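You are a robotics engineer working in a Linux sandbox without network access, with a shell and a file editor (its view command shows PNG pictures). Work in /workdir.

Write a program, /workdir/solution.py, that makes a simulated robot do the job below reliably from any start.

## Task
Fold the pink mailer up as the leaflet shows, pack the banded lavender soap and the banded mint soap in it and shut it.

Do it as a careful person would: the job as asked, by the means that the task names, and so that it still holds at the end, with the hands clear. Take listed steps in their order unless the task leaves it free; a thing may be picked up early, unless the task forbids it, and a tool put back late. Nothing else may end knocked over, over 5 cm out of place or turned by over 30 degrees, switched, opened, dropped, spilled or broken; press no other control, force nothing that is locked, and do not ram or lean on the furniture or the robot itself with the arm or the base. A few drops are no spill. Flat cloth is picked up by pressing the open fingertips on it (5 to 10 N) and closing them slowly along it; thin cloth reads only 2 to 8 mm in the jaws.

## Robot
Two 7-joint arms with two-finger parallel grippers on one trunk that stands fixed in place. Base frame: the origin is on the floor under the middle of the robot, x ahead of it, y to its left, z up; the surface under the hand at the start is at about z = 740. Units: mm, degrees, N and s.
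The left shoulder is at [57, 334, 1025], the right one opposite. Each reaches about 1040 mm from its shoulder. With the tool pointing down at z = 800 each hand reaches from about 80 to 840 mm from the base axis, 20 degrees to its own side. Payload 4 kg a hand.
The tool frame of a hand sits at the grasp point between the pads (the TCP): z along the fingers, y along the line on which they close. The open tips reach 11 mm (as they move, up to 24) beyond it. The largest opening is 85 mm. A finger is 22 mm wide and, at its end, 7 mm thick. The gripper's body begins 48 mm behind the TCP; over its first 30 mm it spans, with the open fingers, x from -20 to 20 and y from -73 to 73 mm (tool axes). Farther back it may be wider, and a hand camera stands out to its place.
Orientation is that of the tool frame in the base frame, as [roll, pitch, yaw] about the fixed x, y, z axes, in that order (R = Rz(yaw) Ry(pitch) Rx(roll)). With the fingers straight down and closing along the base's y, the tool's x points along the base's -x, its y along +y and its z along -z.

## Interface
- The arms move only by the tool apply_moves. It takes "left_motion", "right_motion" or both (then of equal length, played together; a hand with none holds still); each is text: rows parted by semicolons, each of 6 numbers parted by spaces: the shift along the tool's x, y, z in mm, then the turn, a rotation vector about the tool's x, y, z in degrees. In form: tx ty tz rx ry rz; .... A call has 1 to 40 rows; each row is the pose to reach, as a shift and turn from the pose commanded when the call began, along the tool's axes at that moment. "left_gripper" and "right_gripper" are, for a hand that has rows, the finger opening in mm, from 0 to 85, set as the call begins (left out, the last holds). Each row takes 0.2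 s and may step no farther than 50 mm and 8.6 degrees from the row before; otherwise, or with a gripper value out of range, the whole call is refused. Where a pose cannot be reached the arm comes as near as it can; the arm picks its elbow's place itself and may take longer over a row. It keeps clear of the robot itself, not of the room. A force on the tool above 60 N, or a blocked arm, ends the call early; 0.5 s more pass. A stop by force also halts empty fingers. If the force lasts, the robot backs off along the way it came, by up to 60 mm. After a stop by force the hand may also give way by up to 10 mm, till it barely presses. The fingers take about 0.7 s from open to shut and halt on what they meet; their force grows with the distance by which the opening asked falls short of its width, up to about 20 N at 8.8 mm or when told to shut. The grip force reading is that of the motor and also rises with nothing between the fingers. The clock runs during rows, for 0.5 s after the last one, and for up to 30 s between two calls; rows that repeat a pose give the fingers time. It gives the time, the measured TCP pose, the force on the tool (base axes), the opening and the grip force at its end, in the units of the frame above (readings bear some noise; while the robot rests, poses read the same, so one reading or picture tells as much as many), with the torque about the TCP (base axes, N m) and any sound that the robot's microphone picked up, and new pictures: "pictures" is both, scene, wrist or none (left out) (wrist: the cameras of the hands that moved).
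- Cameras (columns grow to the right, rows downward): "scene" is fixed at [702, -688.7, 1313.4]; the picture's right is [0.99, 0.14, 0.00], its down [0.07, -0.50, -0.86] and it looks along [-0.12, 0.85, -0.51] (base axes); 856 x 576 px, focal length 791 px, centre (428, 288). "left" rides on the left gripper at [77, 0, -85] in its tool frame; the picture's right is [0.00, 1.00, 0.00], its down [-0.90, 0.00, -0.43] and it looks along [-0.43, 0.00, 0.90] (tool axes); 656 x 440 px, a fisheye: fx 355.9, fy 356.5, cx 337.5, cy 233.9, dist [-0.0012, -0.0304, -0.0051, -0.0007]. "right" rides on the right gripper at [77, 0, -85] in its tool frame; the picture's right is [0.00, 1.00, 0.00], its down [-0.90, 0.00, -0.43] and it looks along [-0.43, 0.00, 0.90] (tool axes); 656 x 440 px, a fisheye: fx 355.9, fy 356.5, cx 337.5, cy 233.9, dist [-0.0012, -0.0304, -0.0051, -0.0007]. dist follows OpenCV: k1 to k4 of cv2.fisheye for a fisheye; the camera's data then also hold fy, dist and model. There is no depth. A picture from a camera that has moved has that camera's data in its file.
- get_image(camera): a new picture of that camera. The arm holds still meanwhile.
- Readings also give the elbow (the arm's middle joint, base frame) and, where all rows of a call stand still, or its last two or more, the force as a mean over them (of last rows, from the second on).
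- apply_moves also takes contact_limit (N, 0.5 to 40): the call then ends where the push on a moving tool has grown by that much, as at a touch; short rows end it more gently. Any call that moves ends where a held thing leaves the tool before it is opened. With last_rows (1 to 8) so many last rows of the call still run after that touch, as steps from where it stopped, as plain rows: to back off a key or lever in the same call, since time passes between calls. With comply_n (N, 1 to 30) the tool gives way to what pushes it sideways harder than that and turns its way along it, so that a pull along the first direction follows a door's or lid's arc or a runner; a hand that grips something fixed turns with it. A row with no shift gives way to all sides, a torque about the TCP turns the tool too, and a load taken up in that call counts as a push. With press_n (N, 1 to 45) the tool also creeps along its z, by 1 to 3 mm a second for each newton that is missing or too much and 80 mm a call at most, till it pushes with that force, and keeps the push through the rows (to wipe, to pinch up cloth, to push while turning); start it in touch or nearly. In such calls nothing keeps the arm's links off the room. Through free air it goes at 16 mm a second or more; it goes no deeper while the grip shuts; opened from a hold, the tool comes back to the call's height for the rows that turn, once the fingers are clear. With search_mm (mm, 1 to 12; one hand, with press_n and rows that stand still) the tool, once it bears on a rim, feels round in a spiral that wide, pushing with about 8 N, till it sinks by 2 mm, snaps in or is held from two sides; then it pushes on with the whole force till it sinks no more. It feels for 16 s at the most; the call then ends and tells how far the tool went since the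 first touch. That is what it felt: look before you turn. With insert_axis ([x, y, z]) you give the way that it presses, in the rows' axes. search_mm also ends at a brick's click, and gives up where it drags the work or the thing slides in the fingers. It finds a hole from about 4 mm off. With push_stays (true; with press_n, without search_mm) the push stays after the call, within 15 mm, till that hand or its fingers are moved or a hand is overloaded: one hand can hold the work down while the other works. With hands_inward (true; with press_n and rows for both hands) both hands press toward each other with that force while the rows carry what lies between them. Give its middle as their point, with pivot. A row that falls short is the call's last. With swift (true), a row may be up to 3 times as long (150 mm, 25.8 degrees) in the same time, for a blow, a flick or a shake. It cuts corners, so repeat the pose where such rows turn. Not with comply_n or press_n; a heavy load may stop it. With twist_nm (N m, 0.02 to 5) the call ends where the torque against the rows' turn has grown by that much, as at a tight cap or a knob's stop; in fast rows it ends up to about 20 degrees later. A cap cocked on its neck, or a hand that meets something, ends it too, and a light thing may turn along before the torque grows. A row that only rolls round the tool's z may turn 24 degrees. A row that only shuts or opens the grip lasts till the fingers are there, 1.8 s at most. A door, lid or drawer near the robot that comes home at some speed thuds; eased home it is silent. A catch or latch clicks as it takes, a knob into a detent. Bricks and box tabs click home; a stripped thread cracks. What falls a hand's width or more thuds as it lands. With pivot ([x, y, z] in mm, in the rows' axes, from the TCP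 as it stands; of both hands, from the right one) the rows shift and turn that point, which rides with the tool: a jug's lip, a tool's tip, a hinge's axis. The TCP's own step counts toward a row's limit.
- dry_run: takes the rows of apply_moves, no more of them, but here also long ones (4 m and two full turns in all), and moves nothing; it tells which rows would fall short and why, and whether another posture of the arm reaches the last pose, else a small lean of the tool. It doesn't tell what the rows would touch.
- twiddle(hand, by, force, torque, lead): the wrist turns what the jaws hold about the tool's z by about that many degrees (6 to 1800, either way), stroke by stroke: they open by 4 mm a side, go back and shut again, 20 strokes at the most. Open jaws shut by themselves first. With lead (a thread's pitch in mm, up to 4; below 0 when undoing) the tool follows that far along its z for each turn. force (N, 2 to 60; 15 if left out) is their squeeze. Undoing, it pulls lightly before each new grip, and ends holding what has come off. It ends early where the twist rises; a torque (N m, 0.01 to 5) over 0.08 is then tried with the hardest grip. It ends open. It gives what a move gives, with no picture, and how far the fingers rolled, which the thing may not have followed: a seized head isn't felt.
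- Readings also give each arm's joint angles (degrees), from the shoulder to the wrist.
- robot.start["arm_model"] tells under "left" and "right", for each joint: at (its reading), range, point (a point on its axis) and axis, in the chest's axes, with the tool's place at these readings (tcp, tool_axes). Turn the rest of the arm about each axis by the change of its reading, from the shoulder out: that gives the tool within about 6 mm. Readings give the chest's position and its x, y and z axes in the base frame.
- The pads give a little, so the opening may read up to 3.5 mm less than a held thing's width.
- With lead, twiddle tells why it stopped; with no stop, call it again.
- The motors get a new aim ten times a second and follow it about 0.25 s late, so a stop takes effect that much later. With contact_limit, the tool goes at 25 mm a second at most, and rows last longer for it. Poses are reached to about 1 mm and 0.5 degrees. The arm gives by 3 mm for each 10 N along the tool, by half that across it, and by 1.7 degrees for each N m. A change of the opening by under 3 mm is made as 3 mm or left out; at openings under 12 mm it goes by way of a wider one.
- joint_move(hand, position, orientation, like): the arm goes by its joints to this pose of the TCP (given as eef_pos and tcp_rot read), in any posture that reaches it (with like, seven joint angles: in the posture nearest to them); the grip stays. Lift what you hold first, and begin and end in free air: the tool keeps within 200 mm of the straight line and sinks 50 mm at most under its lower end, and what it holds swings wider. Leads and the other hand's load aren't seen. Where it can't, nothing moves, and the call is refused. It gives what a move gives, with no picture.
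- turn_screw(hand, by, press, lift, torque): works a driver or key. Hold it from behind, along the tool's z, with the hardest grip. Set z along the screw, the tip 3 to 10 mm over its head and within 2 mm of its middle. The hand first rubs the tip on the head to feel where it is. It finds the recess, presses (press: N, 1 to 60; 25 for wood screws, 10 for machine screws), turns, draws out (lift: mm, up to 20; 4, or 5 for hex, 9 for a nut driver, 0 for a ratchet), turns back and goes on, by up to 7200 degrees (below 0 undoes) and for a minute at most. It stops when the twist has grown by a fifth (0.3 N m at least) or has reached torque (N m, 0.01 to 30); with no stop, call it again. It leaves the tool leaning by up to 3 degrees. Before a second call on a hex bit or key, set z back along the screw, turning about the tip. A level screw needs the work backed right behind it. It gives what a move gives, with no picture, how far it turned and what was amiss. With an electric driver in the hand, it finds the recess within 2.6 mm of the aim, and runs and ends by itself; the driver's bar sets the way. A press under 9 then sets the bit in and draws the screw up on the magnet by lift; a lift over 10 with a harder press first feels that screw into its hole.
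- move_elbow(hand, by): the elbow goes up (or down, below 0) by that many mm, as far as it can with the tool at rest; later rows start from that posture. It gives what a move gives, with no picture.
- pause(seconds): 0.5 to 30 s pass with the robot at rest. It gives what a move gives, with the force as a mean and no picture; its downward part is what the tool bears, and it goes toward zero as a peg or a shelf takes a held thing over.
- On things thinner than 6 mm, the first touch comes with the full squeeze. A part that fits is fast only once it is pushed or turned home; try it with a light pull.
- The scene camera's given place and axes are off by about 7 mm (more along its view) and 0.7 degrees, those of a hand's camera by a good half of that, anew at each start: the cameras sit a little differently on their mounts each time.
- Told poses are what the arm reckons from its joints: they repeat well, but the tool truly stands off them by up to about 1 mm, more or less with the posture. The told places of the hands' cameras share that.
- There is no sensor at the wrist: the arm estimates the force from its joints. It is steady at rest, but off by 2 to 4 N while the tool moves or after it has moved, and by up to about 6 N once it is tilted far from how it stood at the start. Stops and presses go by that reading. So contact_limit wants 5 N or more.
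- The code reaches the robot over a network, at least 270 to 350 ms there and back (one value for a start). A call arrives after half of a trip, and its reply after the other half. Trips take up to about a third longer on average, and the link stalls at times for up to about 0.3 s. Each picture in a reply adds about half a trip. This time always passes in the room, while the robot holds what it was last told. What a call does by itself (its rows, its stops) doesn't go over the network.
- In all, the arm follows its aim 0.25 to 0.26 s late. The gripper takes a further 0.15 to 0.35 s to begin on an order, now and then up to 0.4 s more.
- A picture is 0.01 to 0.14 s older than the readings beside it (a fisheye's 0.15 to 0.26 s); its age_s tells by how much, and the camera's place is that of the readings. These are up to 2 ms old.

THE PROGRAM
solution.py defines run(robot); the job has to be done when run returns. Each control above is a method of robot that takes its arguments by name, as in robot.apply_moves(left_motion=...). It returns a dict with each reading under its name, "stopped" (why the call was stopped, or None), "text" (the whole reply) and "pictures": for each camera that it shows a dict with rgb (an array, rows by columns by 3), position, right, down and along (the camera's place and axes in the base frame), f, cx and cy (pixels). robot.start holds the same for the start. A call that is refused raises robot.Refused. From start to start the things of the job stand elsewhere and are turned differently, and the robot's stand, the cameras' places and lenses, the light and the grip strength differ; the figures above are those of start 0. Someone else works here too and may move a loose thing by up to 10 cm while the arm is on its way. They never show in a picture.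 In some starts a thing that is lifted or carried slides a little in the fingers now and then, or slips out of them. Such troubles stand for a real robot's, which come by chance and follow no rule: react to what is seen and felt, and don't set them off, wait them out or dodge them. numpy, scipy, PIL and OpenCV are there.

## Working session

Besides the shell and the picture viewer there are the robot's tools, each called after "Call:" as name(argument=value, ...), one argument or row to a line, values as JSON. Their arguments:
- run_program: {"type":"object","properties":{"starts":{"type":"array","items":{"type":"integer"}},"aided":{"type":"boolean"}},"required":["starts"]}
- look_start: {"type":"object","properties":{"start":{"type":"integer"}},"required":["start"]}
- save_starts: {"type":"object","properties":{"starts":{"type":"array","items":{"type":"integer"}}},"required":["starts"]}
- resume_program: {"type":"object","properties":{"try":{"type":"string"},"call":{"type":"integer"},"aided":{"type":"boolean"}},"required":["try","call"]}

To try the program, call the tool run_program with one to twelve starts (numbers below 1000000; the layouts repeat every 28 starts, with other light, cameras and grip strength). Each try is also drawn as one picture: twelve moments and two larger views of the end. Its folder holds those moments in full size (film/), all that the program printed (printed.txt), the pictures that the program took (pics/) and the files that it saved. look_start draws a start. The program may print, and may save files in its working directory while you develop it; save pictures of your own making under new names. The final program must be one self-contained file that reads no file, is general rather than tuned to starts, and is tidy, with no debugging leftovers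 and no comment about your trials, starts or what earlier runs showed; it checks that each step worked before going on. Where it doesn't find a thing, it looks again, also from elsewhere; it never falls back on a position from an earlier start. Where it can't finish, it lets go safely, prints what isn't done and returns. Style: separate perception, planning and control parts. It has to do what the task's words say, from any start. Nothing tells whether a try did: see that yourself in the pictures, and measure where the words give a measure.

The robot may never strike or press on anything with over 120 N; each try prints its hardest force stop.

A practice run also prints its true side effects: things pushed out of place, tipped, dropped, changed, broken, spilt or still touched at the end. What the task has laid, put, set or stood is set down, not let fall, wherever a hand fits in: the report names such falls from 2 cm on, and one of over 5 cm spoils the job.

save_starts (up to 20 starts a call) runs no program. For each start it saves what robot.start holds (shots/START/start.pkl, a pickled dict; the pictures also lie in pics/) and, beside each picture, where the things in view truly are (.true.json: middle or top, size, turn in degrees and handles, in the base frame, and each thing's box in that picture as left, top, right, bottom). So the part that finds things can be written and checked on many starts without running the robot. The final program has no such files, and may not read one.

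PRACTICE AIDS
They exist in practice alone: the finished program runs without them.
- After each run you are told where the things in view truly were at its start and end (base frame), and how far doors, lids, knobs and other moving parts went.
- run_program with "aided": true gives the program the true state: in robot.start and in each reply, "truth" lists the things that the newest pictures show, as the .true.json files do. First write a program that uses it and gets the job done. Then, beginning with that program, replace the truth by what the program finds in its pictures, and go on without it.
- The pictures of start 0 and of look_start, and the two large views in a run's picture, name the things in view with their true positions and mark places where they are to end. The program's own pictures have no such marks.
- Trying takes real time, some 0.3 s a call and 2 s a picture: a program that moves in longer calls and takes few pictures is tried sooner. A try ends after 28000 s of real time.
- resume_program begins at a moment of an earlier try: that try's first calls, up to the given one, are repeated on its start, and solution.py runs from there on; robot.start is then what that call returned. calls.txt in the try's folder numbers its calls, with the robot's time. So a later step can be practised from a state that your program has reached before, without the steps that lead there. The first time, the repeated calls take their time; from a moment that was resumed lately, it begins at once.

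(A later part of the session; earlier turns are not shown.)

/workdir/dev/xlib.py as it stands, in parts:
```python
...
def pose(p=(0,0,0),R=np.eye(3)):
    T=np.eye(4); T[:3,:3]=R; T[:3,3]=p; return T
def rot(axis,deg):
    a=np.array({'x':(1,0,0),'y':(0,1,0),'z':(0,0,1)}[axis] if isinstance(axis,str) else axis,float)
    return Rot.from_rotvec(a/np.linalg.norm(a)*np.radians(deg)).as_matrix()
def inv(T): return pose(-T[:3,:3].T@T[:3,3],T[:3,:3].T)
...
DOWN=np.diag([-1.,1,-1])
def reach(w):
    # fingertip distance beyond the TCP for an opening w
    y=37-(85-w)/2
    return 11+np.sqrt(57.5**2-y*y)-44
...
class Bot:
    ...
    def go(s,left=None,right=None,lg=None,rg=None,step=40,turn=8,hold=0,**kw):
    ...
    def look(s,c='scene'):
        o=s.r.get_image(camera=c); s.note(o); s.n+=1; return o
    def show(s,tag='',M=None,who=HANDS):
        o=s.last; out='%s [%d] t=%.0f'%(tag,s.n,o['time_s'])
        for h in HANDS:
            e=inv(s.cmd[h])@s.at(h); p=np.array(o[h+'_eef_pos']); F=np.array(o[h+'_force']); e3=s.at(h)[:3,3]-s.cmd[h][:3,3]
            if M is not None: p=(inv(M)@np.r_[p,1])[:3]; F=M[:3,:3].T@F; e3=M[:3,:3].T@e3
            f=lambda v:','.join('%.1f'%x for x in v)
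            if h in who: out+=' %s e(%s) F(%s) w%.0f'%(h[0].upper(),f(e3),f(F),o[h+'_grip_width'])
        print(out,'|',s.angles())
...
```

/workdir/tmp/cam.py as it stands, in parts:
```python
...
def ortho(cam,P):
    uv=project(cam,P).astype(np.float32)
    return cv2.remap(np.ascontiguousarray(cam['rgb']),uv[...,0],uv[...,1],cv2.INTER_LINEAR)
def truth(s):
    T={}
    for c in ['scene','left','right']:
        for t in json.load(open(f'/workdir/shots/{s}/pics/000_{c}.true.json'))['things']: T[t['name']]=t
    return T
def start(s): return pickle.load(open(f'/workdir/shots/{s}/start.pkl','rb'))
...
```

```bash
cd /workdir; ls; ls runs; cat dev/xlib.py; cat dev/e3.py; cat dev/mont.py
```

```text
dev
mk
pics
runs
shots
solution.py
start0
tmp
003_start2
004_start2
005_start2
006_start2
007_start2
008_start2
009_start10
010_start10
011_start10
012_start10
013_start10
import numpy as np, time, pickle
from scipy.spatial.transform import Rotation as Rot
np.set_printoptions(precision=1, suppress=True, linewidth=200)
HANDS=('left','right')
def pose(p=(0,0,0),R=np.eye(3)):
    T=np.eye(4); T[:3,:3]=R; T[:3,3]=p; return T
def rot(axis,deg):
    a=np.array({'x':(1,0,0),'y':(0,1,0),'z':(0,0,1)}[axis] if isinstance(axis,str) else axis,float)
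    return Rot.from_rotvec(a/np.linalg.norm(a)*np.radians(deg)).as_matrix()
def inv(T): return pose(-T[:3,:3].T@T[:3,3],T[:3,:3].T)
def rvec(R): return np.degrees(Rot.from_matrix(R).as_rotvec())
def between(A,B,t):
    return pose(A[:3,3]*(1-t)+B[:3,3]*t, A[:3,:3]@Rot.from_rotvec(np.radians(rvec(A[:3,:3].T@B[:3,:3]))*t).as_matrix())
DOWN=np.diag([-1.,1,-1])
def reach(w):
    # fingertip distance beyond the TCP for an opening w
    y=37-(85-w)/2
    return 11+np.sqrt(57.5**2-y*y)-44
LOG=[]
class SystemExit_(Exception): pass
def run(robot):
    try: main(robot)
    except SystemExit_: print('ABORT')

class Bot:
    def __init__(s,robot):
        s.r=robot; s.last=robot.start; s.cmd={h:s.at(h) for h in HANDS}; s.n=0
        s.grip={h:s.last[h+'_grip_width'] for h in HANDS}; s.T={}; s.note(robot.start)
    def note(s,o):
        for t in (o.get('truth') or []): s.T[t['name']]=t
    def at(s,h): return pose(s.last[h+'_eef_pos'],Rot.from_euler('xyz',s.last[h+'_tcp_rot'],degrees=True).as_matrix())
    def go(s,left=None,right=None,lg=None,rg=None,step=40,turn=8,hold=0,**kw):
        P={h:([v] if isinstance(v,np.ndarray) else list(v)) for h,v in (('left',left),('right',right)) if v is not None}
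        G={'left':lg,'right':rg}
        n=max([len(v) for v in P.values()]+[1])
        for h in HANDS:
            if G[h] is not None and h not in P: P[h]=[s.cmd[h]]*n
        rows={h:[] for h in P}; prev={h:s.cmd[h] for h in P}
        for i in range(n):
            k=1
            for h in P:
                d=inv(prev[h])@P[h][min(i,len(P[h])-1)]
                k=max(k,int(np.ceil(np.linalg.norm(d[:3,3])/step-1e-6)),int(np.ceil(np.linalg.norm(rvec(d[:3,:3]))/turn-1e-6)))
            for h in P:
                B=P[h][min(i,len(P[h])-1)]
                rows[h]+=[between(prev[h],B,(j+1)/k) for j in range(k)]; prev[h]=B
        for h in P: rows[h]+=[prev[h]]*hold
        N=len(rows[h])
        for a in range(0,N,40):
            args=dict(kw)
            if a+40<N: args.pop('pictures',None)
            for h in P:
                I=inv(s.cmd[h]); txt=[]
                for T in rows[h][a:a+40]:
                    d=I@T; txt.append(' '.join('%.3f'%v for v in np.r_[d[:3,3],rvec(d[:3,:3])]))
                args[h+'_motion']='; '.join(txt)
                if G[h] is not None and a==0: args[h+'_gripper']=float(G[h]); s.grip[h]=G[h]
            o=s.r.apply_moves(**args); s.last=o; s.n+=1; s.note(o)
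            LOG.append((dict(s.cmd),{h:rows[h][a:a+40] for h in P},{k:v for k,v in o.items() if k!='pictures'}))
            pickle.dump(LOG,open('log.pkl','wb'))
            if 'out of reach' in o['text']:
                print([l for l in o['text'].split('\n') if 'out of reach' in l or 'joint angles' in l]); raise SystemExit_()
            for h in P: s.cmd[h]=rows[h][min(a+39,N-1)]
            if o['stopped'] or 'press_n' in kw:
                if o['stopped']: print('  STOP',o['stopped'])
                for h in P: s.cmd[h]=s.at(h)
                break
        extra=[l for l in o['text'].split('\n') if not l.startswith(('time_s','left_','right_','chest','left joints allow','right joints allow'))]
        if extra: print('  TEXT',extra)
        return o
    def look(s,c='scene'):
        o=s.r.get_image(camera=c); s.note(o); s.n+=1; return o
    def show(s,tag='',M=None,who=HANDS):
        o=s.last; out='%s [%d] t=%.0f'%(tag,s.n,o['time_s'])
        for h in HANDS:
            e=inv(s.cmd[h])@s.at(h); p=np.array(o[h+'_eef_pos']); F=np.array(o[h+'_force']); e3=s.at(h)[:3,3]-s.cmd[h][:3,3]
            if M is not None: p=(inv(M)@np.r_[p,1])[:3]; F=M[:3,:3].T@F; e3=M[:3,:3].T@e3
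            f=lambda v:','.join('%.1f'%x for x in v)
            if h in who: out+=' %s e(%s) F(%s) w%.0f'%(h[0].upper(),f(e3),f(F),o[h+'_grip_width'])
        print(out,'|',s.angles())
    def angles(s):
        m=s.T.get('pink mailer',{})
        ab=lambda n:''.join(w[0] for w in n.split()[2:]).upper()
        return '%d,%d,%d y%d t%d '%(*m['centre'],m['yaw'],m['tilt'])+' '.join('%s=%d'%(ab(n),t['now']) for n,t in sorted(s.T.items()) if 'now' in t and n.startswith('pink') and abs(t['now'])>=1)
    def frame(s):
        m=s.T['pink mailer']; return pose([m['centre'][0],m['centre'][1],740],rot('z',m['yaw']))
def main(robot):
    b=Bot(robot); M=b.frame(); R_=('right',)
    def P(x,y,z,yaw=0,R=np.eye(3),off=(0,0,0),w=0): return M@pose((x,y,z),R@rot('z',90+yaw)@DOWN)@pose(-np.array(off)-(0,0,reach(w)-0.2))
    ang=lambda n:b.T['pink mailer right '+n]['now']
    def H(x,z,l): return P(x,0,z,90,rot('y',-l),(-11,0,0),50)
    b.go(left=[P(-100,0,200,45),H(55,40,35)],right=[P(250,0,200,-45),P(250,0,60,-90)],lg=50,rg=20,pictures='wrist')
    b.go(left=H(55,6,35),right=P(250,0,15,-90)); b.go(left=H(55,3,35)@pose((0,0,8)),hold=2); b.show('hold',M)
    # frame of finger contact: side +1 -> mailer +y finger
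    def C(x,z,side,up,yaw,roll,pitch=0):
        Rm=rot('y',pitch)@rot('z',yaw)@rot('x',roll)
        R0=rot('z',0)@DOWN
        off=np.array([11,0,-up])+R0.T@np.array([0,17*side,0])
        return P(x,17*side,z,-90,Rm,off,20)
    pre=3
    b.go(right=[C(232,0.5,1,0,7,0)]); b.go(right=C(222-pre,0.3,1,0,7,0),step=4); b.show('pre',M)
    b.go(right=[C(222-pre-h*h/130,0.3+h,1,0,7,np.degrees(np.arcsin(h/34))) for h in (4,8,12)]); b.show('A',M)
    T0=b.cmd['right']; roll=np.degrees(np.arcsin(12/34))
    def spin(T,p,R): return M@pose(p,R)@pose(-np.array(p))@inv(M)@T
    T1=spin(T0,(218,17,12),rot('z',-7)); T2=spin(T1,(218,-17,12),rot('z',-7))
    b.go(right=[T1,T2]); b.show('B',M,R_)
    def tip(a):
        t=np.radians(np.cumsum([a,.6*a,.55*a])); return 88+np.array([65,7,62])@np.cos(t),1.5+np.array([65,7,62])@np.sin(t)
    path=[]
    for a,pre,yaw,roll,pitch in ((5,2.5,-7,12,3),(7,2,-7,5,10),(9,2,-5,0,17),(11,1,-2,0,25),(13,1,0,0,33),(15,0,0,0,40)):
        x,z=tip(a); path.append(C(x-pre,z,-1,12,yaw,roll,pitch))
    b.go(right=path,pictures='wrist'); b.show('ramp',M,R_)
    last=15
    for top in (25,35,45,55):
        b.go(right=[C(*tip(a),-1,12,0,0,40) for a in np.linspace(last,top,6)]); b.show('up %d'%top,M,R_)
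        b.go(right=[C(*tip(a),-1,12,0,0,40) for a in np.linspace(top,11,6)]); b.show('down',M,R_); last=11
    def push(th,r):
        t=np.radians(th)
        return C(88+r*np.cos(t)+1.5*np.sin(t),1.5+r*np.sin(t)-1.5*np.cos(t),-1,0,0,0,40)
    a=ang('outer wall')
    if a<20: return
    b.go(left=[H(55,15,35),H(10,15,50),H(10,5,50),H(10,3,50)@pose((0,0,8))])
    b.go(right=C(165,18,-1,0,0,0,40))
    r=58
    for th in (75,90,105):
        b.go(right=[push(t,r) for t in np.linspace(20,th,10)]); b.show('push %d'%th,M,R_)
        b.go(right=[push(t,r) for t in np.linspace(th,max(20,th-60),5)]); b.show('rel',M,R_)
    b.go(right=b.cmd['right'],hold=39,pictures='both'); b.show('later',M,R_)
#!/usr/bin/env python3
"""mont.py run cols scale glob...  -> tmp/a.png"""
import sys,glob,cv2,numpy as np,os
run=sys.argv[1]; cols=int(sys.argv[2]); W=int(sys.argv[3])
d=sorted(glob.glob('/workdir/runs/%s*'%run))[-1] if run!='last' else max(glob.glob('/workdir/runs/*'),key=os.path.getmtime)
fs=[]
for g in sys.argv[4:]:
    if ':' in g:
        g,a,b=g.split(':'); fs+=sorted(glob.glob(d+'/'+g))[int(a) if a else None:int(b) if b else None]
    else: fs+=sorted(glob.glob(d+'/'+g))
H=int(W*0.672); ims=[]
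for f in fs:
    im=cv2.imread(f); h,w=im.shape[:2]; k=min(W/w,H/h); im=cv2.resize(im,(int(w*k),int(h*k)),interpolation=cv2.INTER_AREA if k<1 else cv2.INTER_CUBIC)
    im=cv2.copyMakeBorder(im,0,H-im.shape[0],0,W-im.shape[1],0)
    ims.append(cv2.putText(im,os.path.basename(f)[:-4],(4,16),0,0.55,(0,255,255),1))
ims+=[0*ims[0]]*(-len(ims)%cols)
cv2.imwrite('/workdir/tmp/a.png',np.vstack([np.hstack(ims[i:i+cols]) for i in range(0,len(ims),cols)]))
print(d,len(fs))
```

View /workdir/start0/pics/000_scene.png

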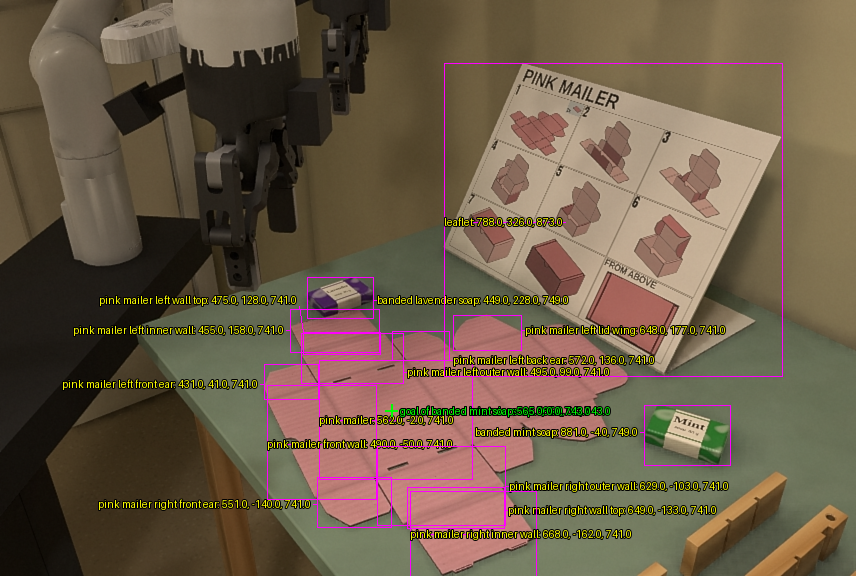

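```bash
cd /workdir; cat tmp/cam.py; cat dev/kin.py; python3 - <<'E'
import sys; sys.path.insert(0,'tmp')
from cam import *
T=truth(0)
for k,v in (T.items() if isinstance(T,dict) else enumerate(T)):
    if not str(v.get('name','')).startswith('pink mailer '): print({a:b for a,b in v.items() if a!='box'})
E
```

```text
import numpy as np, cv2, json, pickle
def project(cam,P):
    P=np.asarray(P,float)
    Rm=np.array([cam['right'],cam['down'],cam['along']])
    q=(P-np.array(cam['position']))@Rm.T
    if cam.get('model')=='fisheye':
        r=np.hypot(q[...,0],q[...,1]); th=np.arctan2(r,q[...,2]); k=cam['dist']
        td=th*(1+k[0]*th**2+k[1]*th**4+k[2]*th**6+k[3]*th**8); s=td/np.maximum(r,1e-9)
        uv=np.stack([cam['f']*q[...,0]*s+cam['cx'],cam['fy']*q[...,1]*s+cam['cy']],-1)
        uv[th>1.25]=-1000
        return uv
    uv=np.stack([cam['f']*q[...,0]/q[...,2]+cam['cx'],cam['f']*q[...,1]/q[...,2]+cam['cy']],-1)
    uv[q[...,2]<=0]=-1000
    return uv
def ortho(cam,P):
    uv=project(cam,P).astype(np.float32)
    return cv2.remap(np.ascontiguousarray(cam['rgb']),uv[...,0],uv[...,1],cv2.INTER_LINEAR)
def truth(s):
    T={}
    for c in ['scene','left','right']:
        for t in json.load(open(f'/workdir/shots/{s}/pics/000_{c}.true.json'))['things']: T[t['name']]=t
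    return T
def start(s): return pickle.load(open(f'/workdir/shots/{s}/start.pkl','rb'))
def load(path):
    d=json.load(open(path[:-4]+'.json')); d['rgb']=cv2.imread(path)[...,::-1].copy(); return d
import numpy as np,pickle
from scipy.spatial.transform import Rotation as Rot
def rodr(a,t):
    K=np.array([[0,-a[2],a[1]],[a[2],0,-a[0]],[-a[1],a[0],0]]); return np.eye(3)+np.sin(t)*K+(1-np.cos(t))*K@K
class Kin:
    def __init__(s,start,h):
        m=start['arm_model'][h]; C=np.array(start['chest axes']).T; c=np.array(start['chest position'])
        s.at=np.array(m['at']); s.P=np.array(m['point'])@C.T+c; s.A=np.array(m['axis'])@C.T; s.A/=np.linalg.norm(s.A,axis=1)[:,None]
        s.T=np.eye(4); s.T[:3,3]=C@m['tcp']+c; s.T[:3,:3]=Rot.from_matrix(C@np.array(m['tool_axes']).T).as_matrix()
        s.lo,s.hi=np.array(m['range']).T
    def fk(s,q):
        R=np.eye(3); t=np.zeros(3); P=np.zeros((7,3)); A=np.zeros((7,3))
        for i in range(7):
            P[i]=R@s.P[i]+t; A[i]=R@s.A[i]
            r=rodr(s.A[i],np.radians(q[i]-s.at[i])); t=t+R@(s.P[i]-r@s.P[i]); R=R@r
        T=np.eye(4); T[:3,:3]=R@s.T[:3,:3]; T[:3,3]=R@s.T[:3,3]+t
        return T,P,A
    def jac(s,q):
        T,P,A=s.fk(q); return T,P,np.vstack([np.cross(A,T[:3,3]-P).T,A.T*300])
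{'name': 'pink mailer', 'centre': [562.0, -2.0, 741.0], 'size': [176.0, 108.0, 3.0], 'yaw': -56.0, 'tilt': 0, 'foot_top_z': [740.0, 743.0]}
{'name': 'banded lavender soap', 'centre': [449.0, 228.0, 749.0], 'size': [78.0, 50.0, 19.0], 'yaw': 43.0, 'tilt': 0, 'foot_top_z': [740.0, 759.0]}
{'name': 'banded mint soap', 'centre': [881.0, -4.0, 749.0], 'size': [78.0, 50.0, 19.0], 'yaw': -21.0, 'tilt': 0, 'foot_top_z': [740.0, 759.0]}
{'name': 'leaflet', 'centre': [788.0, 326.0, 873.0], 'size': [420.0, 193.0, 265.0], 'yaw': -44.0, 'tilt': 0, 'foot_top_z': [740.0, 1005.0]}
```

```bash
cd /workdir; cat > tmp/top.py <<'E'
import sys; sys.path.insert(0,'/workdir/tmp')
from cam import *
def top(s,k=4.5):
    S=start(s); c=dict(S['pictures']['scene']); T=truth(s)
    m=T['pink mailer']; y0=int(round(m['centre'][1]/100)*100*0.6)
    xs=np.arange(1150,0,-k); ys=np.arange(y0+650,y0-650,-k)
    P=np.stack(np.broadcast_arrays(xs[:,None],ys[None,:],740.),-1)
    im=ortho(c,P).astype(float)
    im=np.clip(im*1.5,0,255).astype(np.uint8)[...,::-1].copy()
    px=lambda x,y:(int((ys[0]-y)/k),int((xs[0]-x)/k))
    for x in range(200,1100,200): cv2.line(im,px(x,ys[0]),px(x,ys[-1]),(120,120,120),1)
    for y in range(-1200,1200,200): cv2.line(im,px(xs[0],y),px(xs[-1],y),(255,255,255) if y==0 else (120,120,120),1)
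    for n,t in T.items():
        if n.startswith('pink mailer '): continue
        a=np.radians(t['yaw']); R=np.array([[np.cos(a),-np.sin(a)],[np.sin(a),np.cos(a)]])
        q=np.array([[1,1],[1,-1],[-1,-1],[-1,1]])*np.array(t['size'][:2])/2@R.T+t['centre'][:2]
        cv2.polylines(im,[np.array([px(*p) for p in q])],True,(0,255,255),1)
    cv2.putText(im,'%d: %d,%d y%d'%(s,*m['centre'][:2],m['yaw']),(2,14),0,0.45,(0,255,0),1)
    return im
if __name__=='__main__':
    L=[int(a) for a in sys.argv[1:]]
    ims=[top(s) for s in L]; ims+=[0*ims[0]]*(-len(ims)%5)
    cv2.imwrite('/workdir/tmp/a.png',np.vstack([np.hstack(ims[i:i+5]) for i in range(0,len(ims),5)]))
E
python3 tmp/top.py 0 1 2 3 4 5 6 7 8 9 10 11 12 13 14; cp tmp/a.png tmp/b.png; python3 tmp/top.py 15 16 17 18 19 20 21 22 23 24 25 26 27
```

```text
(no output)
```

View /workdir/tmp/b.png

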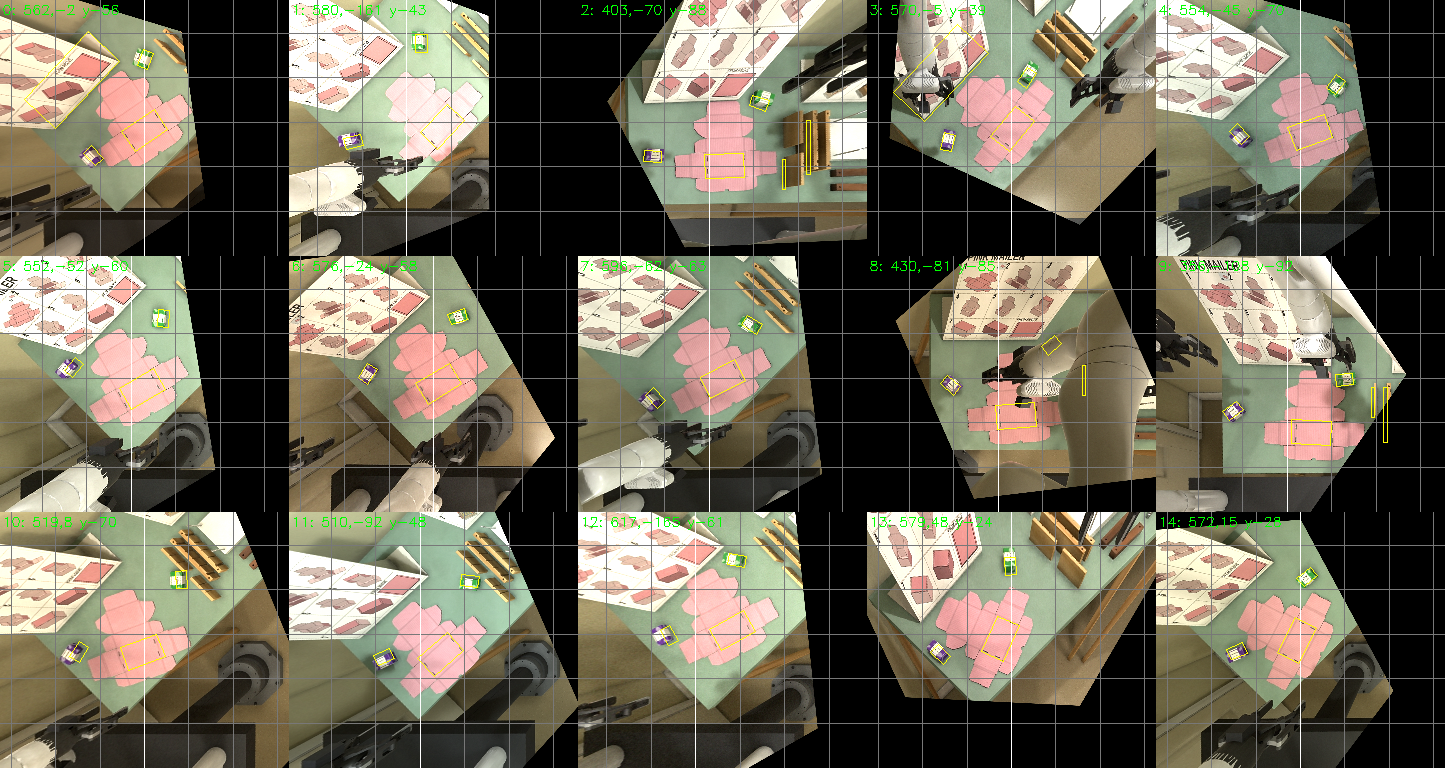

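View /workdir/tmp/a.png

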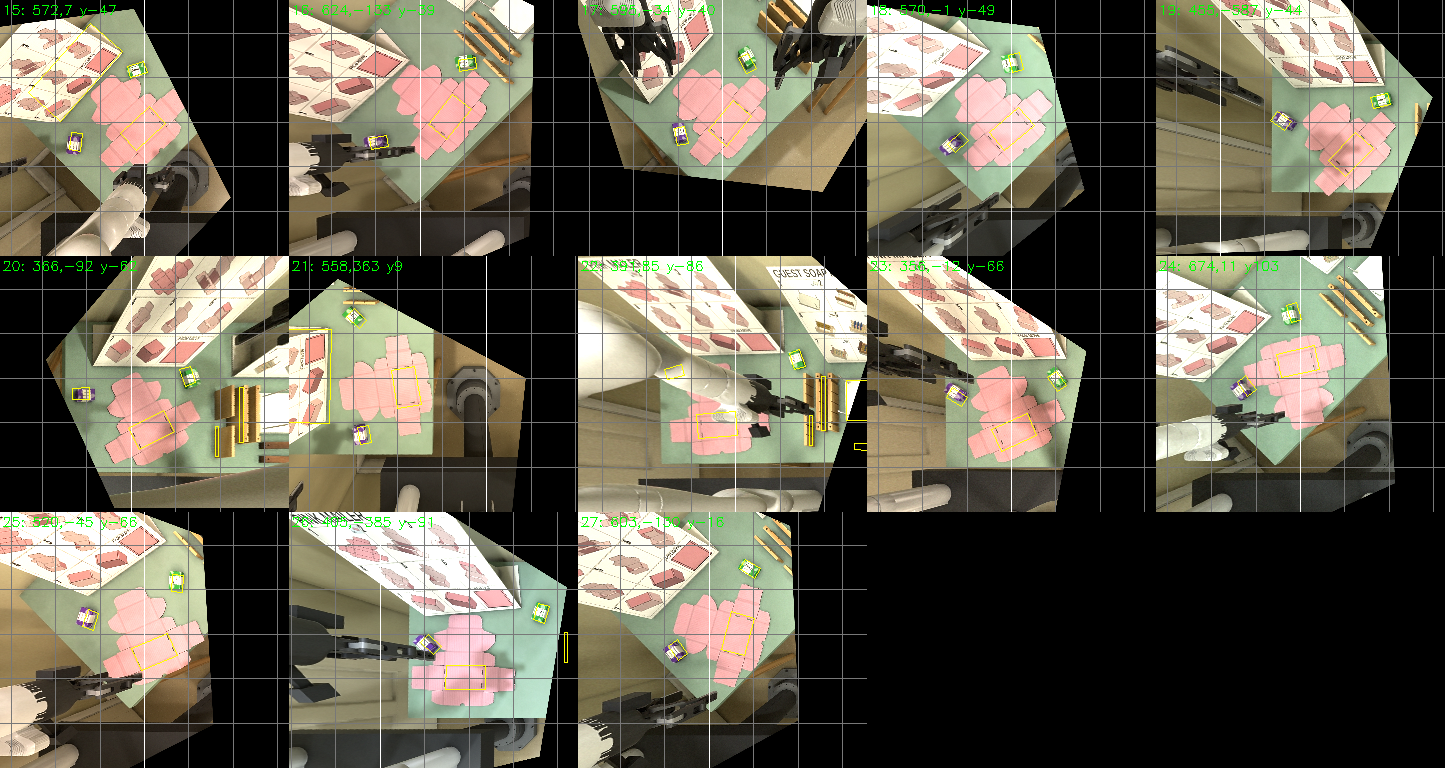

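```bash
cd /workdir; cat mk; python3 - <<'E'
import sys; sys.path.insert(0,'tmp')
from cam import *
import json
for s in (22,10):
    T=truth(s)
    for k,v in T.items(): print(s,k,{a:b for a,b in v.items() if a not in('box','name','foot_top_z')})
E
tail -30 runs/013_start10/printed.txt | cut -c1-250; ls runs/013_start10
```

```text
#!/bin/bash
cat "$@" > /workdir/solution.py
22 pink mailer {'centre': [391.0, 85.0, 741.0], 'size': [176.0, 108.0, 3.0], 'yaw': -86.0, 'tilt': 0}
22 banded lavender soap {'centre': [627.0, 276.0, 749.0], 'size': [78.0, 50.0, 19.0], 'yaw': -74.0, 'tilt': 0}
22 pink mailer inside {'top': [395.0, 85.0, 743.0], 'size': [132.0, 81.0], 'yaw': -86.0}
22 banded mint soap {'centre': [683.0, -276.0, 749.0], 'size': [78.0, 50.0, 19.0], 'yaw': 19.0, 'tilt': 0}
22 clamp bar {'centre': [292.0, -620.0, 747.0], 'size': [172.0, 30.0, 15.0], 'yaw': -91.0, 'tilt': 0}
22 pink mailer left back ear {'centre': [468.0, 200.0, 741.0], 'handles': [[462.0, 218.0, 741.0]], 'moves': 'turns', 'axis': [1.0, 0.08, 0.0], 'pivot': [472.0, 176.0, 741.0], 'now': 0.0, 'shut_open': [90.0, 0.0]}
22 pink mailer left inner wall {'centre': [376.0, 276.0, 741.0], 'handles': [[374.0, 301.0, 741.0]], 'moves': 'turns', 'axis': [1.0, 0.08, 0.0], 'pivot': [379.0, 244.0, 741.0], 'now': 0.0, 'shut_open': [90.0, 0.0]}
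22 pink mailer left wall top {'centre': [379.0, 241.0, 741.0], 'moves': 'turns', 'axis': [1.0, 0.08, 0.0], 'pivot': [379.0, 238.0, 741.0], 'now': 0.0, 'shut_open': [90.0, 0.0]}
22 pink mailer left outer wall {'centre': [382.0, 205.0, 741.0], 'moves': 'turns', 'axis': [1.0, 0.08, 0.0], 'pivot': [385.0, 173.0, 741.0], 'now': -0.0, 'shut_open': [90.0, 0.0]}
22 pink mailer left lid wing {'centre': [554.0, 199.0, 741.0], 'handles': [[563.0, 224.0, 741.0]], 'moves': 'turns', 'axis': [1.0, 0.08, 0.0], 'pivot': [555.0, 175.0, 741.0], 'now': 0.0, 'shut_open': [90.0, 0.0]}
22 long mould wall {'centre': [485.0, -393.0, 761.0], 'size': [244.0, 18.0, 42.0], 'yaw': 180.0, 'tilt': 0}
22 mould base {'centre': [500.0, -620.0, 783.0], 'size': [248.0, 176.0, 87.0], 'yaw': -90.0, 'tilt': 0}
22 short mould wall {'centre': [365.0, -337.0, 761.0], 'size': [135.0, 12.0, 42.0], 'yaw': 180.0, 'tilt': 0}
22 pink mailer back wall {'centre': [478.0, 92.0, 741.0], 'moves': 'turns', 'axis': [0.08, -1.0, 0.0], 'pivot': [445.0, 89.0, 741.0], 'now': -0.0, 'shut_open': [90.0, 0.0]}
10 pink mailer {'centre': [519.0, 8.0, 741.0], 'size': [176.0, 108.0, 3.0], 'yaw': -70.0, 'tilt': 0}
10 banded lavender soap {'centre': [521.0, 294.0, 749.0], 'size': [78.0, 50.0, 19.0], 'yaw': -33.0, 'tilt': 0}
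10 pink mailer inside {'top': [523.0, 10.0, 743.0], 'size': [132.0, 81.0], 'yaw': -70.0}
10 banded mint soap {'centre': [846.0, -166.0, 749.0], 'size': [78.0, 50.0, 19.0], 'yaw': -178.0, 'tilt': 0}
10 pink mailer right front ear {'centre': [477.0, -123.0, 741.0], 'handles': [[487.0, -139.0, 741.0]], 'moves': 'turns', 'axis': [-0.94, -0.34, 0.0], 'pivot': [467.0, -102.0, 741.0], 'now': -0.0, 'shut_open': [90.0, 0.0]}
10 pink mailer right inner wall {'centre': [585.0, -172.0, 741.0], 'handles': [[594.0, -195.0, 741.0]], 'moves': 'turns', 'axis': [-0.94, -0.34, 0.0], 'pivot': [574.0, -142.0, 741.0], 'now': 0.0, 'shut_open': [90.0, 0.0]}
10 pink mailer right wall top {'centre': [573.0, -139.0, 741.0], 'moves': 'turns', 'axis': [-0.94, -0.34, 0.0], 'pivot': [572.0, -136.0, 741.0], 'now': 0.0, 'shut_open': [90.0, 0.0]}
10 pink mailer left inner wall {'centre': [453.0, 189.0, 741.0], 'handles': [[445.0, 211.0, 741.0]], 'moves': 'turns', 'axis': [0.94, 0.34, 0.0], 'pivot': [464.0, 159.0, 741.0], 'now': 0.0, 'shut_open': [90.0, 0.0]}
10 pink mailer left wall top {'centre': [465.0, 155.0, 741.0], 'moves': 'turns', 'axis': [0.94, 0.34, 0.0], 'pivot': [467.0, 152.0, 741.0], 'now': 0.0, 'shut_open': [90.0, 0.0]}
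10 pink mailer right outer wall {'centre': [561.0, -105.0, 741.0], 'moves': 'turns', 'axis': [-0.94, -0.34, 0.0], 'pivot': [550.0, -75.0, 741.0], 'now': -0.0, 'shut_open': [90.0, 0.0]}
10 pink mailer left outer wall {'centre': [478.0, 122.0, 741.0], 'moves': 'turns', 'axis': [0.94, 0.34, 0.0], 'pivot': [489.0, 91.0, 741.0], 'now': -0.0, 'shut_open': [90.0, 0.0]}
10 pink mailer left front ear {'centre': [402.0, 81.0, 741.0], 'handles': [[399.0, 99.0, 741.0]], 'moves': 'turns', 'axis': [0.94, 0.34, 0.0], 'pivot': [408.0, 58.0, 741.0], 'now': -0.0, 'shut_open': [90.0, 0.0]}
10 pink mailer left back ear {'centre': [562.0, 140.0, 741.0], 'handles': [[552.0, 155.0, 741.0]], 'moves': 'turns', 'axis': [0.94, 0.34, 0.0], 'pivot': [572.0, 118.0, 741.0], 'now': 0.0, 'shut_open': [90.0, 0.0]}
10 pink mailer front wall {'centre': [438.0, -21.0, 741.0], 'moves': 'turns', 'axis': [-0.34, 0.94, 0.0], 'pivot': [469.0, -10.0, 741.0], 'now': 0.0, 'shut_open': [90.0, 0.0]}
10 pink mailer right back ear {'centre': [637.0, -65.0, 741.0], 'handles': [[639.0, -83.0, 741.0]], 'moves': 'turns', 'axis': [-0.94, -0.34, 0.0], 'pivot': [630.0, -41.0, 741.0], 'now': 0.0, 'shut_open': [90.0, 0.0]}
10 pink mailer left lid wing {'centre': [646.0, 162.0, 741.0], 'handles': [[647.0, 188.0, 741.0]], 'moves': 'turns', 'axis': [0.94, 0.34, 0.0], 'pivot': [652.0, 139.0, 741.0], 'now': 0.0, 'shut_open': [90.0, 0.0]}
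hold [2] t=63 L e(-2.8,0.5,4.9) F(-6.8,-2.0,20.7) w52 R e(-0.0,-0.1,0.1) F(-1.0,-0.5,0.3) w20 | 523,3,741 y-70 t0 RIW=7 ROW=50 RWT=4
push 108 [3] t=66 R e(0.5,-0.5,0.1) F(1.4,0.2,0.7) w20 | 523,3,741 y-70 t0 RIW=7 ROW=108 RWT=4
rel [4] t=68 R e(0.4,0.1,-0.6) F(-1.0,0.2,0.2) w20 | 523,3,741 y-70 t0 RIW=7 ROW=55 RWT=4
push 108 [5] t=71 R e(0.5,0.1,-0.2) F(0.6,-0.5,-1.1) w20 | 523,3,741 y-70 t0 RIW=7 ROW=108 RWT=4
rel [6] t=74 R e(0.6,0.4,0.0) F(-0.1,0.6,0.1) w20 | 523,3,741 y-70 t0 RIW=7 ROW=57 RWT=4
push 125 [7] t=77 R e(1.5,0.3,0.7) F(0.6,-1.5,-0.5) w20 | 523,3,741 y-70 t0 RIW=7 ROW=124 RWT=4
rel [8] t=79 R e(0.3,-0.1,-0.4) F(-1.2,0.6,0.4) w20 | 524,3,741 y-70 t0 RIW=7 ROW=63 RWT=4
push 140 [9] t=82 R e(1.3,-0.1,1.1) F(1.3,0.4,1.8) w20 | 524,2,741 y-70 t0 RIW=7 ROW=139 RWT=4
rel [10] t=85 R e(0.5,-0.1,-0.4) F(-0.7,-0.4,0.1) w20 | 524,2,741 y-70 t0 RIW=7 ROW=72 RWT=4
push 160 [11] t=88 R e(18.6,4.3,11.5) F(27.0,-3.4,21.6) w21 | 524,9,741 y-69 t0 RIW=7 ROW=143 RWT=4
rel [12] t=91 R e(0.1,0.1,0.6) F(-0.3,-0.9,0.3) w20 | 524,9,741 y-69 t0 RIW=7 ROW=78 RWT=4
push 170 [13] t=94 R e(20.4,4.4,18.2) F(27.4,-6.9,31.2) w21 | 525,14,741 y-69 t0 RIW=7 ROW=143 RWT=4
  STOP stopped in row 5 (right hand): the held thing left the tool; the commanded pose is now the measured one
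  TEXT ['stopped in row 5 (right hand): the held thing left the tool; the commanded pose is now the measured one']
rel [14] t=97 R e(0.0,0.0,0.0) F(-0.9,-0.3,-0.4) w20 | 525,14,741 y-69 t0 RIW=7 ROW=122 RWT=3
push 174 [15] t=100 R e(7.4,4.5,19.3) F(13.3,-5.0,29.9) w21 | 523,32,741 y-69 t0 RIW=7 ROW=142 RWT=3
  STOP stopped in row 5 (right hand): the held thing left the tool; the commanded pose is now the measured one
  TEXT ['stopped in row 5 (right hand): the held thing left the tool; the commanded pose is now the measured one']
rel [16] t=102 R e(0.0,0.0,0.0) F(-0.1,-0.9,-0.5) w20 | 523,32,742 y-69 t0 RIW=7 ROW=109 RWT=3
push 178 [17] t=106 R e(2.3,3.4,16.9) F(7.3,-6.6,26.8) w21 | 520,47,741 y-70 t0 RIW=7 ROW=142 RWT=3
wait [18] t=115 R e(2.1,3.7,16.8) F(7.2,-6.3,26.6) w21 | 520,47,741 y-70 t0 RIW=7 ROW=142 RWT=3
  STOP stopped in row 5 (right hand): the held thing left the tool; the commanded pose is now the measured one
  TEXT ['stopped in row 5 (right hand): the held thing left the tool; the commanded pose is now the measured one']
rel [19] t=116 R e(0.0,0.0,0.0) F(-0.2,-0.6,-0.4) w20 | 520,49,742 y-70 t0 RIW=7 ROW=96 RWT=3
later [20] t=125 R e(0.2,-0.1,0.0) F(-1.0,-0.3,-0.6) w20 | 520,49,742 y-70 t0 RIW=7 ROW=95 RWT=3
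calls.txt
film
film.png
log.pkl
pics
printed.txt
solution.py
```

```bash
mkdir -p /workdir/dev && cd /workdir && cat > dev/ylib.py <<'E'
# ---- hand poses in the mailer frame
def swing_twist(R):
    """tool rotation -> (lean rotation vector, heading of the tool's x) with R = lean * Rz(heading-180) * DOWN"""
    up=-R[:,2]; ax=np.cross([0,0,1],up); n=np.linalg.norm(ax)
    lean=ax/n*np.arctan2(n,up[2]) if n>1e-9 else np.zeros(3)
    x=Rot.from_rotvec(-lean).apply(R[:,0]); return lean,np.degrees(np.arctan2(x[1],x[0]))
def heading(h,R):
    mid=180+(137 if h=='left' else -137)
    return mid+(swing_twist(R)[1]-mid+180)%360-180
def swing(h,A,B,n):
    la,lb=swing_twist(A[:3,:3])[0],swing_twist(B[:3,:3])[0]; a,b=heading(h,A[:3,:3]),heading(h,B[:3,:3])
    return [pose(A[:3,3]+(B[:3,3]-A[:3,3])*t,Rot.from_rotvec(la+(lb-la)*t).as_matrix()@rot('z',a+(b-a)*t-180)@DOWN) for t in np.arange(1,n+1)/n]
def nsteps(h,A,B):
    la,lb=swing_twist(A[:3,:3])[0],swing_twist(B[:3,:3])[0]; a,b=heading(h,A[:3,:3]),heading(h,B[:3,:3])
    return int(np.ceil(max(1,np.linalg.norm(B[:3,3]-A[:3,3])/45,np.hypot(a-b,np.degrees(np.linalg.norm(la-lb)))/7.5)))
def up(T,dz): return pose((0,0,dz))@T
def at_height(T,z): return up(T,max(0,z-T[2,3]))
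def tool(p,cam,lean=np.eye(3),w=0,off=(0,0,0)):
    """tool pose with the point off (tool axes, from the middle between the fingertips) at p"""
    return pose(p,lean@rot('z',cam-180)@DOWN)@pose(-np.array(off,float)-(0,0,reach(w)))
def lowest(T,w):
    return min((T@[x,y,reach(w),1])[2] for x in(-11,11) for y in(-w/2-7.5,w/2+7.5))
def travel(b,left=None,right=None,lg=None,rg=None,z=860,**kw):
    G={h:v for h,v in(('left',left),('right',right)) if v is not None}
    A={h:at_height(b.cmd[h],z) for h in G}; B={h:at_height(G[h],z) for h in G}
    n=max(nsteps(h,A[h],B[h]) for h in G)
    P={h:[A[h]]+swing(h,A[h],B[h],n)+[G[h]] for h in G}
    if lg is not None or rg is not None:
        b.go(**{h:P[h][:1] for h in G},step=45); P={h:P[h][1:] for h in G}
    return b.go(**P,lg=lg,rg=rg,step=45,**kw)
def true_frame(b):
    loc={'':(0,0),'front wall':(0,-54),'back wall':(0,54),'lid':(0,119)}
    for s,n in((1,'right'),(-1,'left')):
        loc.update({n+' outer wall':(88*s,0),n+' wall top':(153.2*s,0),n+' inner wall':(160.1*s,0),n+' front ear':(85*s,-86.8),n+' back ear':(85*s,86.8),n+' lid wing':(77*s,170)})
    A=[];B=[]
    for n,p in loc.items():
        t=b.T.get(('pink mailer '+n).strip())
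        if t: A.append(p); B.append((t.get('pivot') or t['centre'])[:2])
    A=np.array(A,float);B=np.array(B,float); a=A-A.mean(0); c=B-B.mean(0)
    yaw=np.degrees(np.arctan2((a[:,0]*c[:,1]-a[:,1]*c[:,0]).sum(),(a*c).sum())); R=rot('z',yaw)
    return pose((*(B.mean(0)-R[:2,:2]@A.mean(0)),740),R)
SIDE={'left':-1,'right':1}; OTHER={'left':'right','right':'left'}
def hold_pose(h,x,y,lean=45,w=50):
    s=SIDE[h]; return tool((x,y,3),90+90*s,rot('y',s*lean),w,(-11,0,0))
def hold(b,M,h,T,depth=8):
    b.go(**{h:[up(M@T,4),M@T@pose((0,0,depth))]},step=20,hold=1)
def unhold(b,h,dz=25):
    T=b.cmd[h]; b.go(**{h:[T@pose((0,0,-10)),up(T@pose((0,0,-10)),dz)]})
class Crease:
    """origin on the crease at table level, X outward along the flat panel"""
    def __init__(s,M,x,y,out,cam_in,w=20):
        s.F=M@pose((x,y,0),rot('z',out)); s.k=1 if cam_in else -1; s.w=w; s.h=w/2+3.75
    def finger(s,X,Z,f=0,up=0,yaw=0,roll=0,pitch=0,Y=0):
        lean=rot('y',pitch)@rot('z',yaw)@rot('x',roll)
        return s.F@tool((X,Y+f*s.h,Z),90+90*s.k,lean,s.w,(11*s.k,s.k*f*s.h,-up))
    def push(s,th,L,up=12,pitch=0,pre=0,Y=0):
        t=np.radians(th); over=th+pitch>90; r=(L-up if over else L)-pre
        return s.finger(r*np.cos(t)+1.5*np.sin(t),1.5+r*np.sin(t)-1.5*np.cos(t),0,0 if over else up,pitch=pitch,Y=Y)
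def pry(b,h,c,L,a=1,pre=3.5,rise=12,curl=130):
    """lift an edge by the friction of one finger and hand it over to the face of the other"""
    roll=lambda z:a*np.degrees(np.arcsin(z/(2*c.h)))
    b.go(**{h:[c.finger(L+8,8,a,yaw=7*a),c.finger(L+6,-0.3,a,yaw=7*a)]})
    b.go(**{h:c.finger(L-pre,-0.3,a,yaw=7*a)},step=4); b.show('pre',b.M)
    P=[c.finger(L-pre-z*z/curl,z-0.3,a,yaw=7*a,roll=roll(z)) for z in np.array([1,2,3])*rise/3]
    X=L-pre-rise**2/curl
    def spin(T,f): p=np.array([X,f*c.h,rise]); return c.F@pose(p,rot('z',-7*a))@pose(-p)@inv(c.F)@T
    P.append(spin(P[-1],a)); P.append(spin(P[-1],-a))
    b.go(**{h:P}); b.show('pried',b.M,(h,))
    return roll(rise)
E
cat > dev/e5.py <<'E'
def front(b,M):
    c=Crease(M,35,-54,-90,False); L=64.5; R_=('right',)
    H=hold_pose('left',-25,-5,45)
    travel(b,left=up(M@H,20),right=c.finger(L+8,20),lg=50,rg=20,pictures='both'); hold(b,M,'left',H)
    roll=pry(b,'right',c,L,a=-1)
    P=[]
    for th,k in((14,.75),(18,.5),(22,.25),(26,0)):
        t=np.radians(th); P.append(c.finger((L-3)*np.cos(t)+1.5*np.sin(t),1.5+L*np.sin(t)-1.5*np.cos(t),1,12,7*k,roll*k))
    b.go(right=P); b.show('ramp',M,R_)
    b.go(right=[c.push(t,L,pre=3*(90-t)/64) for t in np.linspace(26,88,9)],pictures='both'); b.show('up',M)
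    b.go(right=[c.push(t,L) for t in np.linspace(88,30,5)]); b.show('rel',M,R_)
    H=hold_pose('left',-25,38,45,30); unhold(b,'left'); b.go(left=up(M@H,20),lg=30); hold(b,M,'left',H)
    last=30
    for top in(120,135,142,150):
        b.go(right=[c.push(t,L) for t in np.linspace(last,top,9)],hold=1); b.show('push %d'%top,M)
        if np.linalg.norm(b.last['right_force'])>15: break
        last=top
    b.look('scene')
    b.go(right=[c.push(t,L) for t in np.linspace(top,60,8)]); b.show('rel',M,R_)
    for i in range(2):
        b.go(right=[c.push(t,L) for t in np.linspace(60,top,8)],hold=1+20*i); b.show('again',M,R_)
        b.go(right=[c.push(t,L) for t in np.linspace(top,60,8)]); b.show('rel',M,R_)
    unhold(b,'left')
def main(robot):
    b=Bot(robot); b.M=M=true_frame(b); print(M)
    front(b,M); b.look('scene')
E
./mk dev/xlib.py dev/ylib.py dev/e5.py
```

```text
(no output)
```

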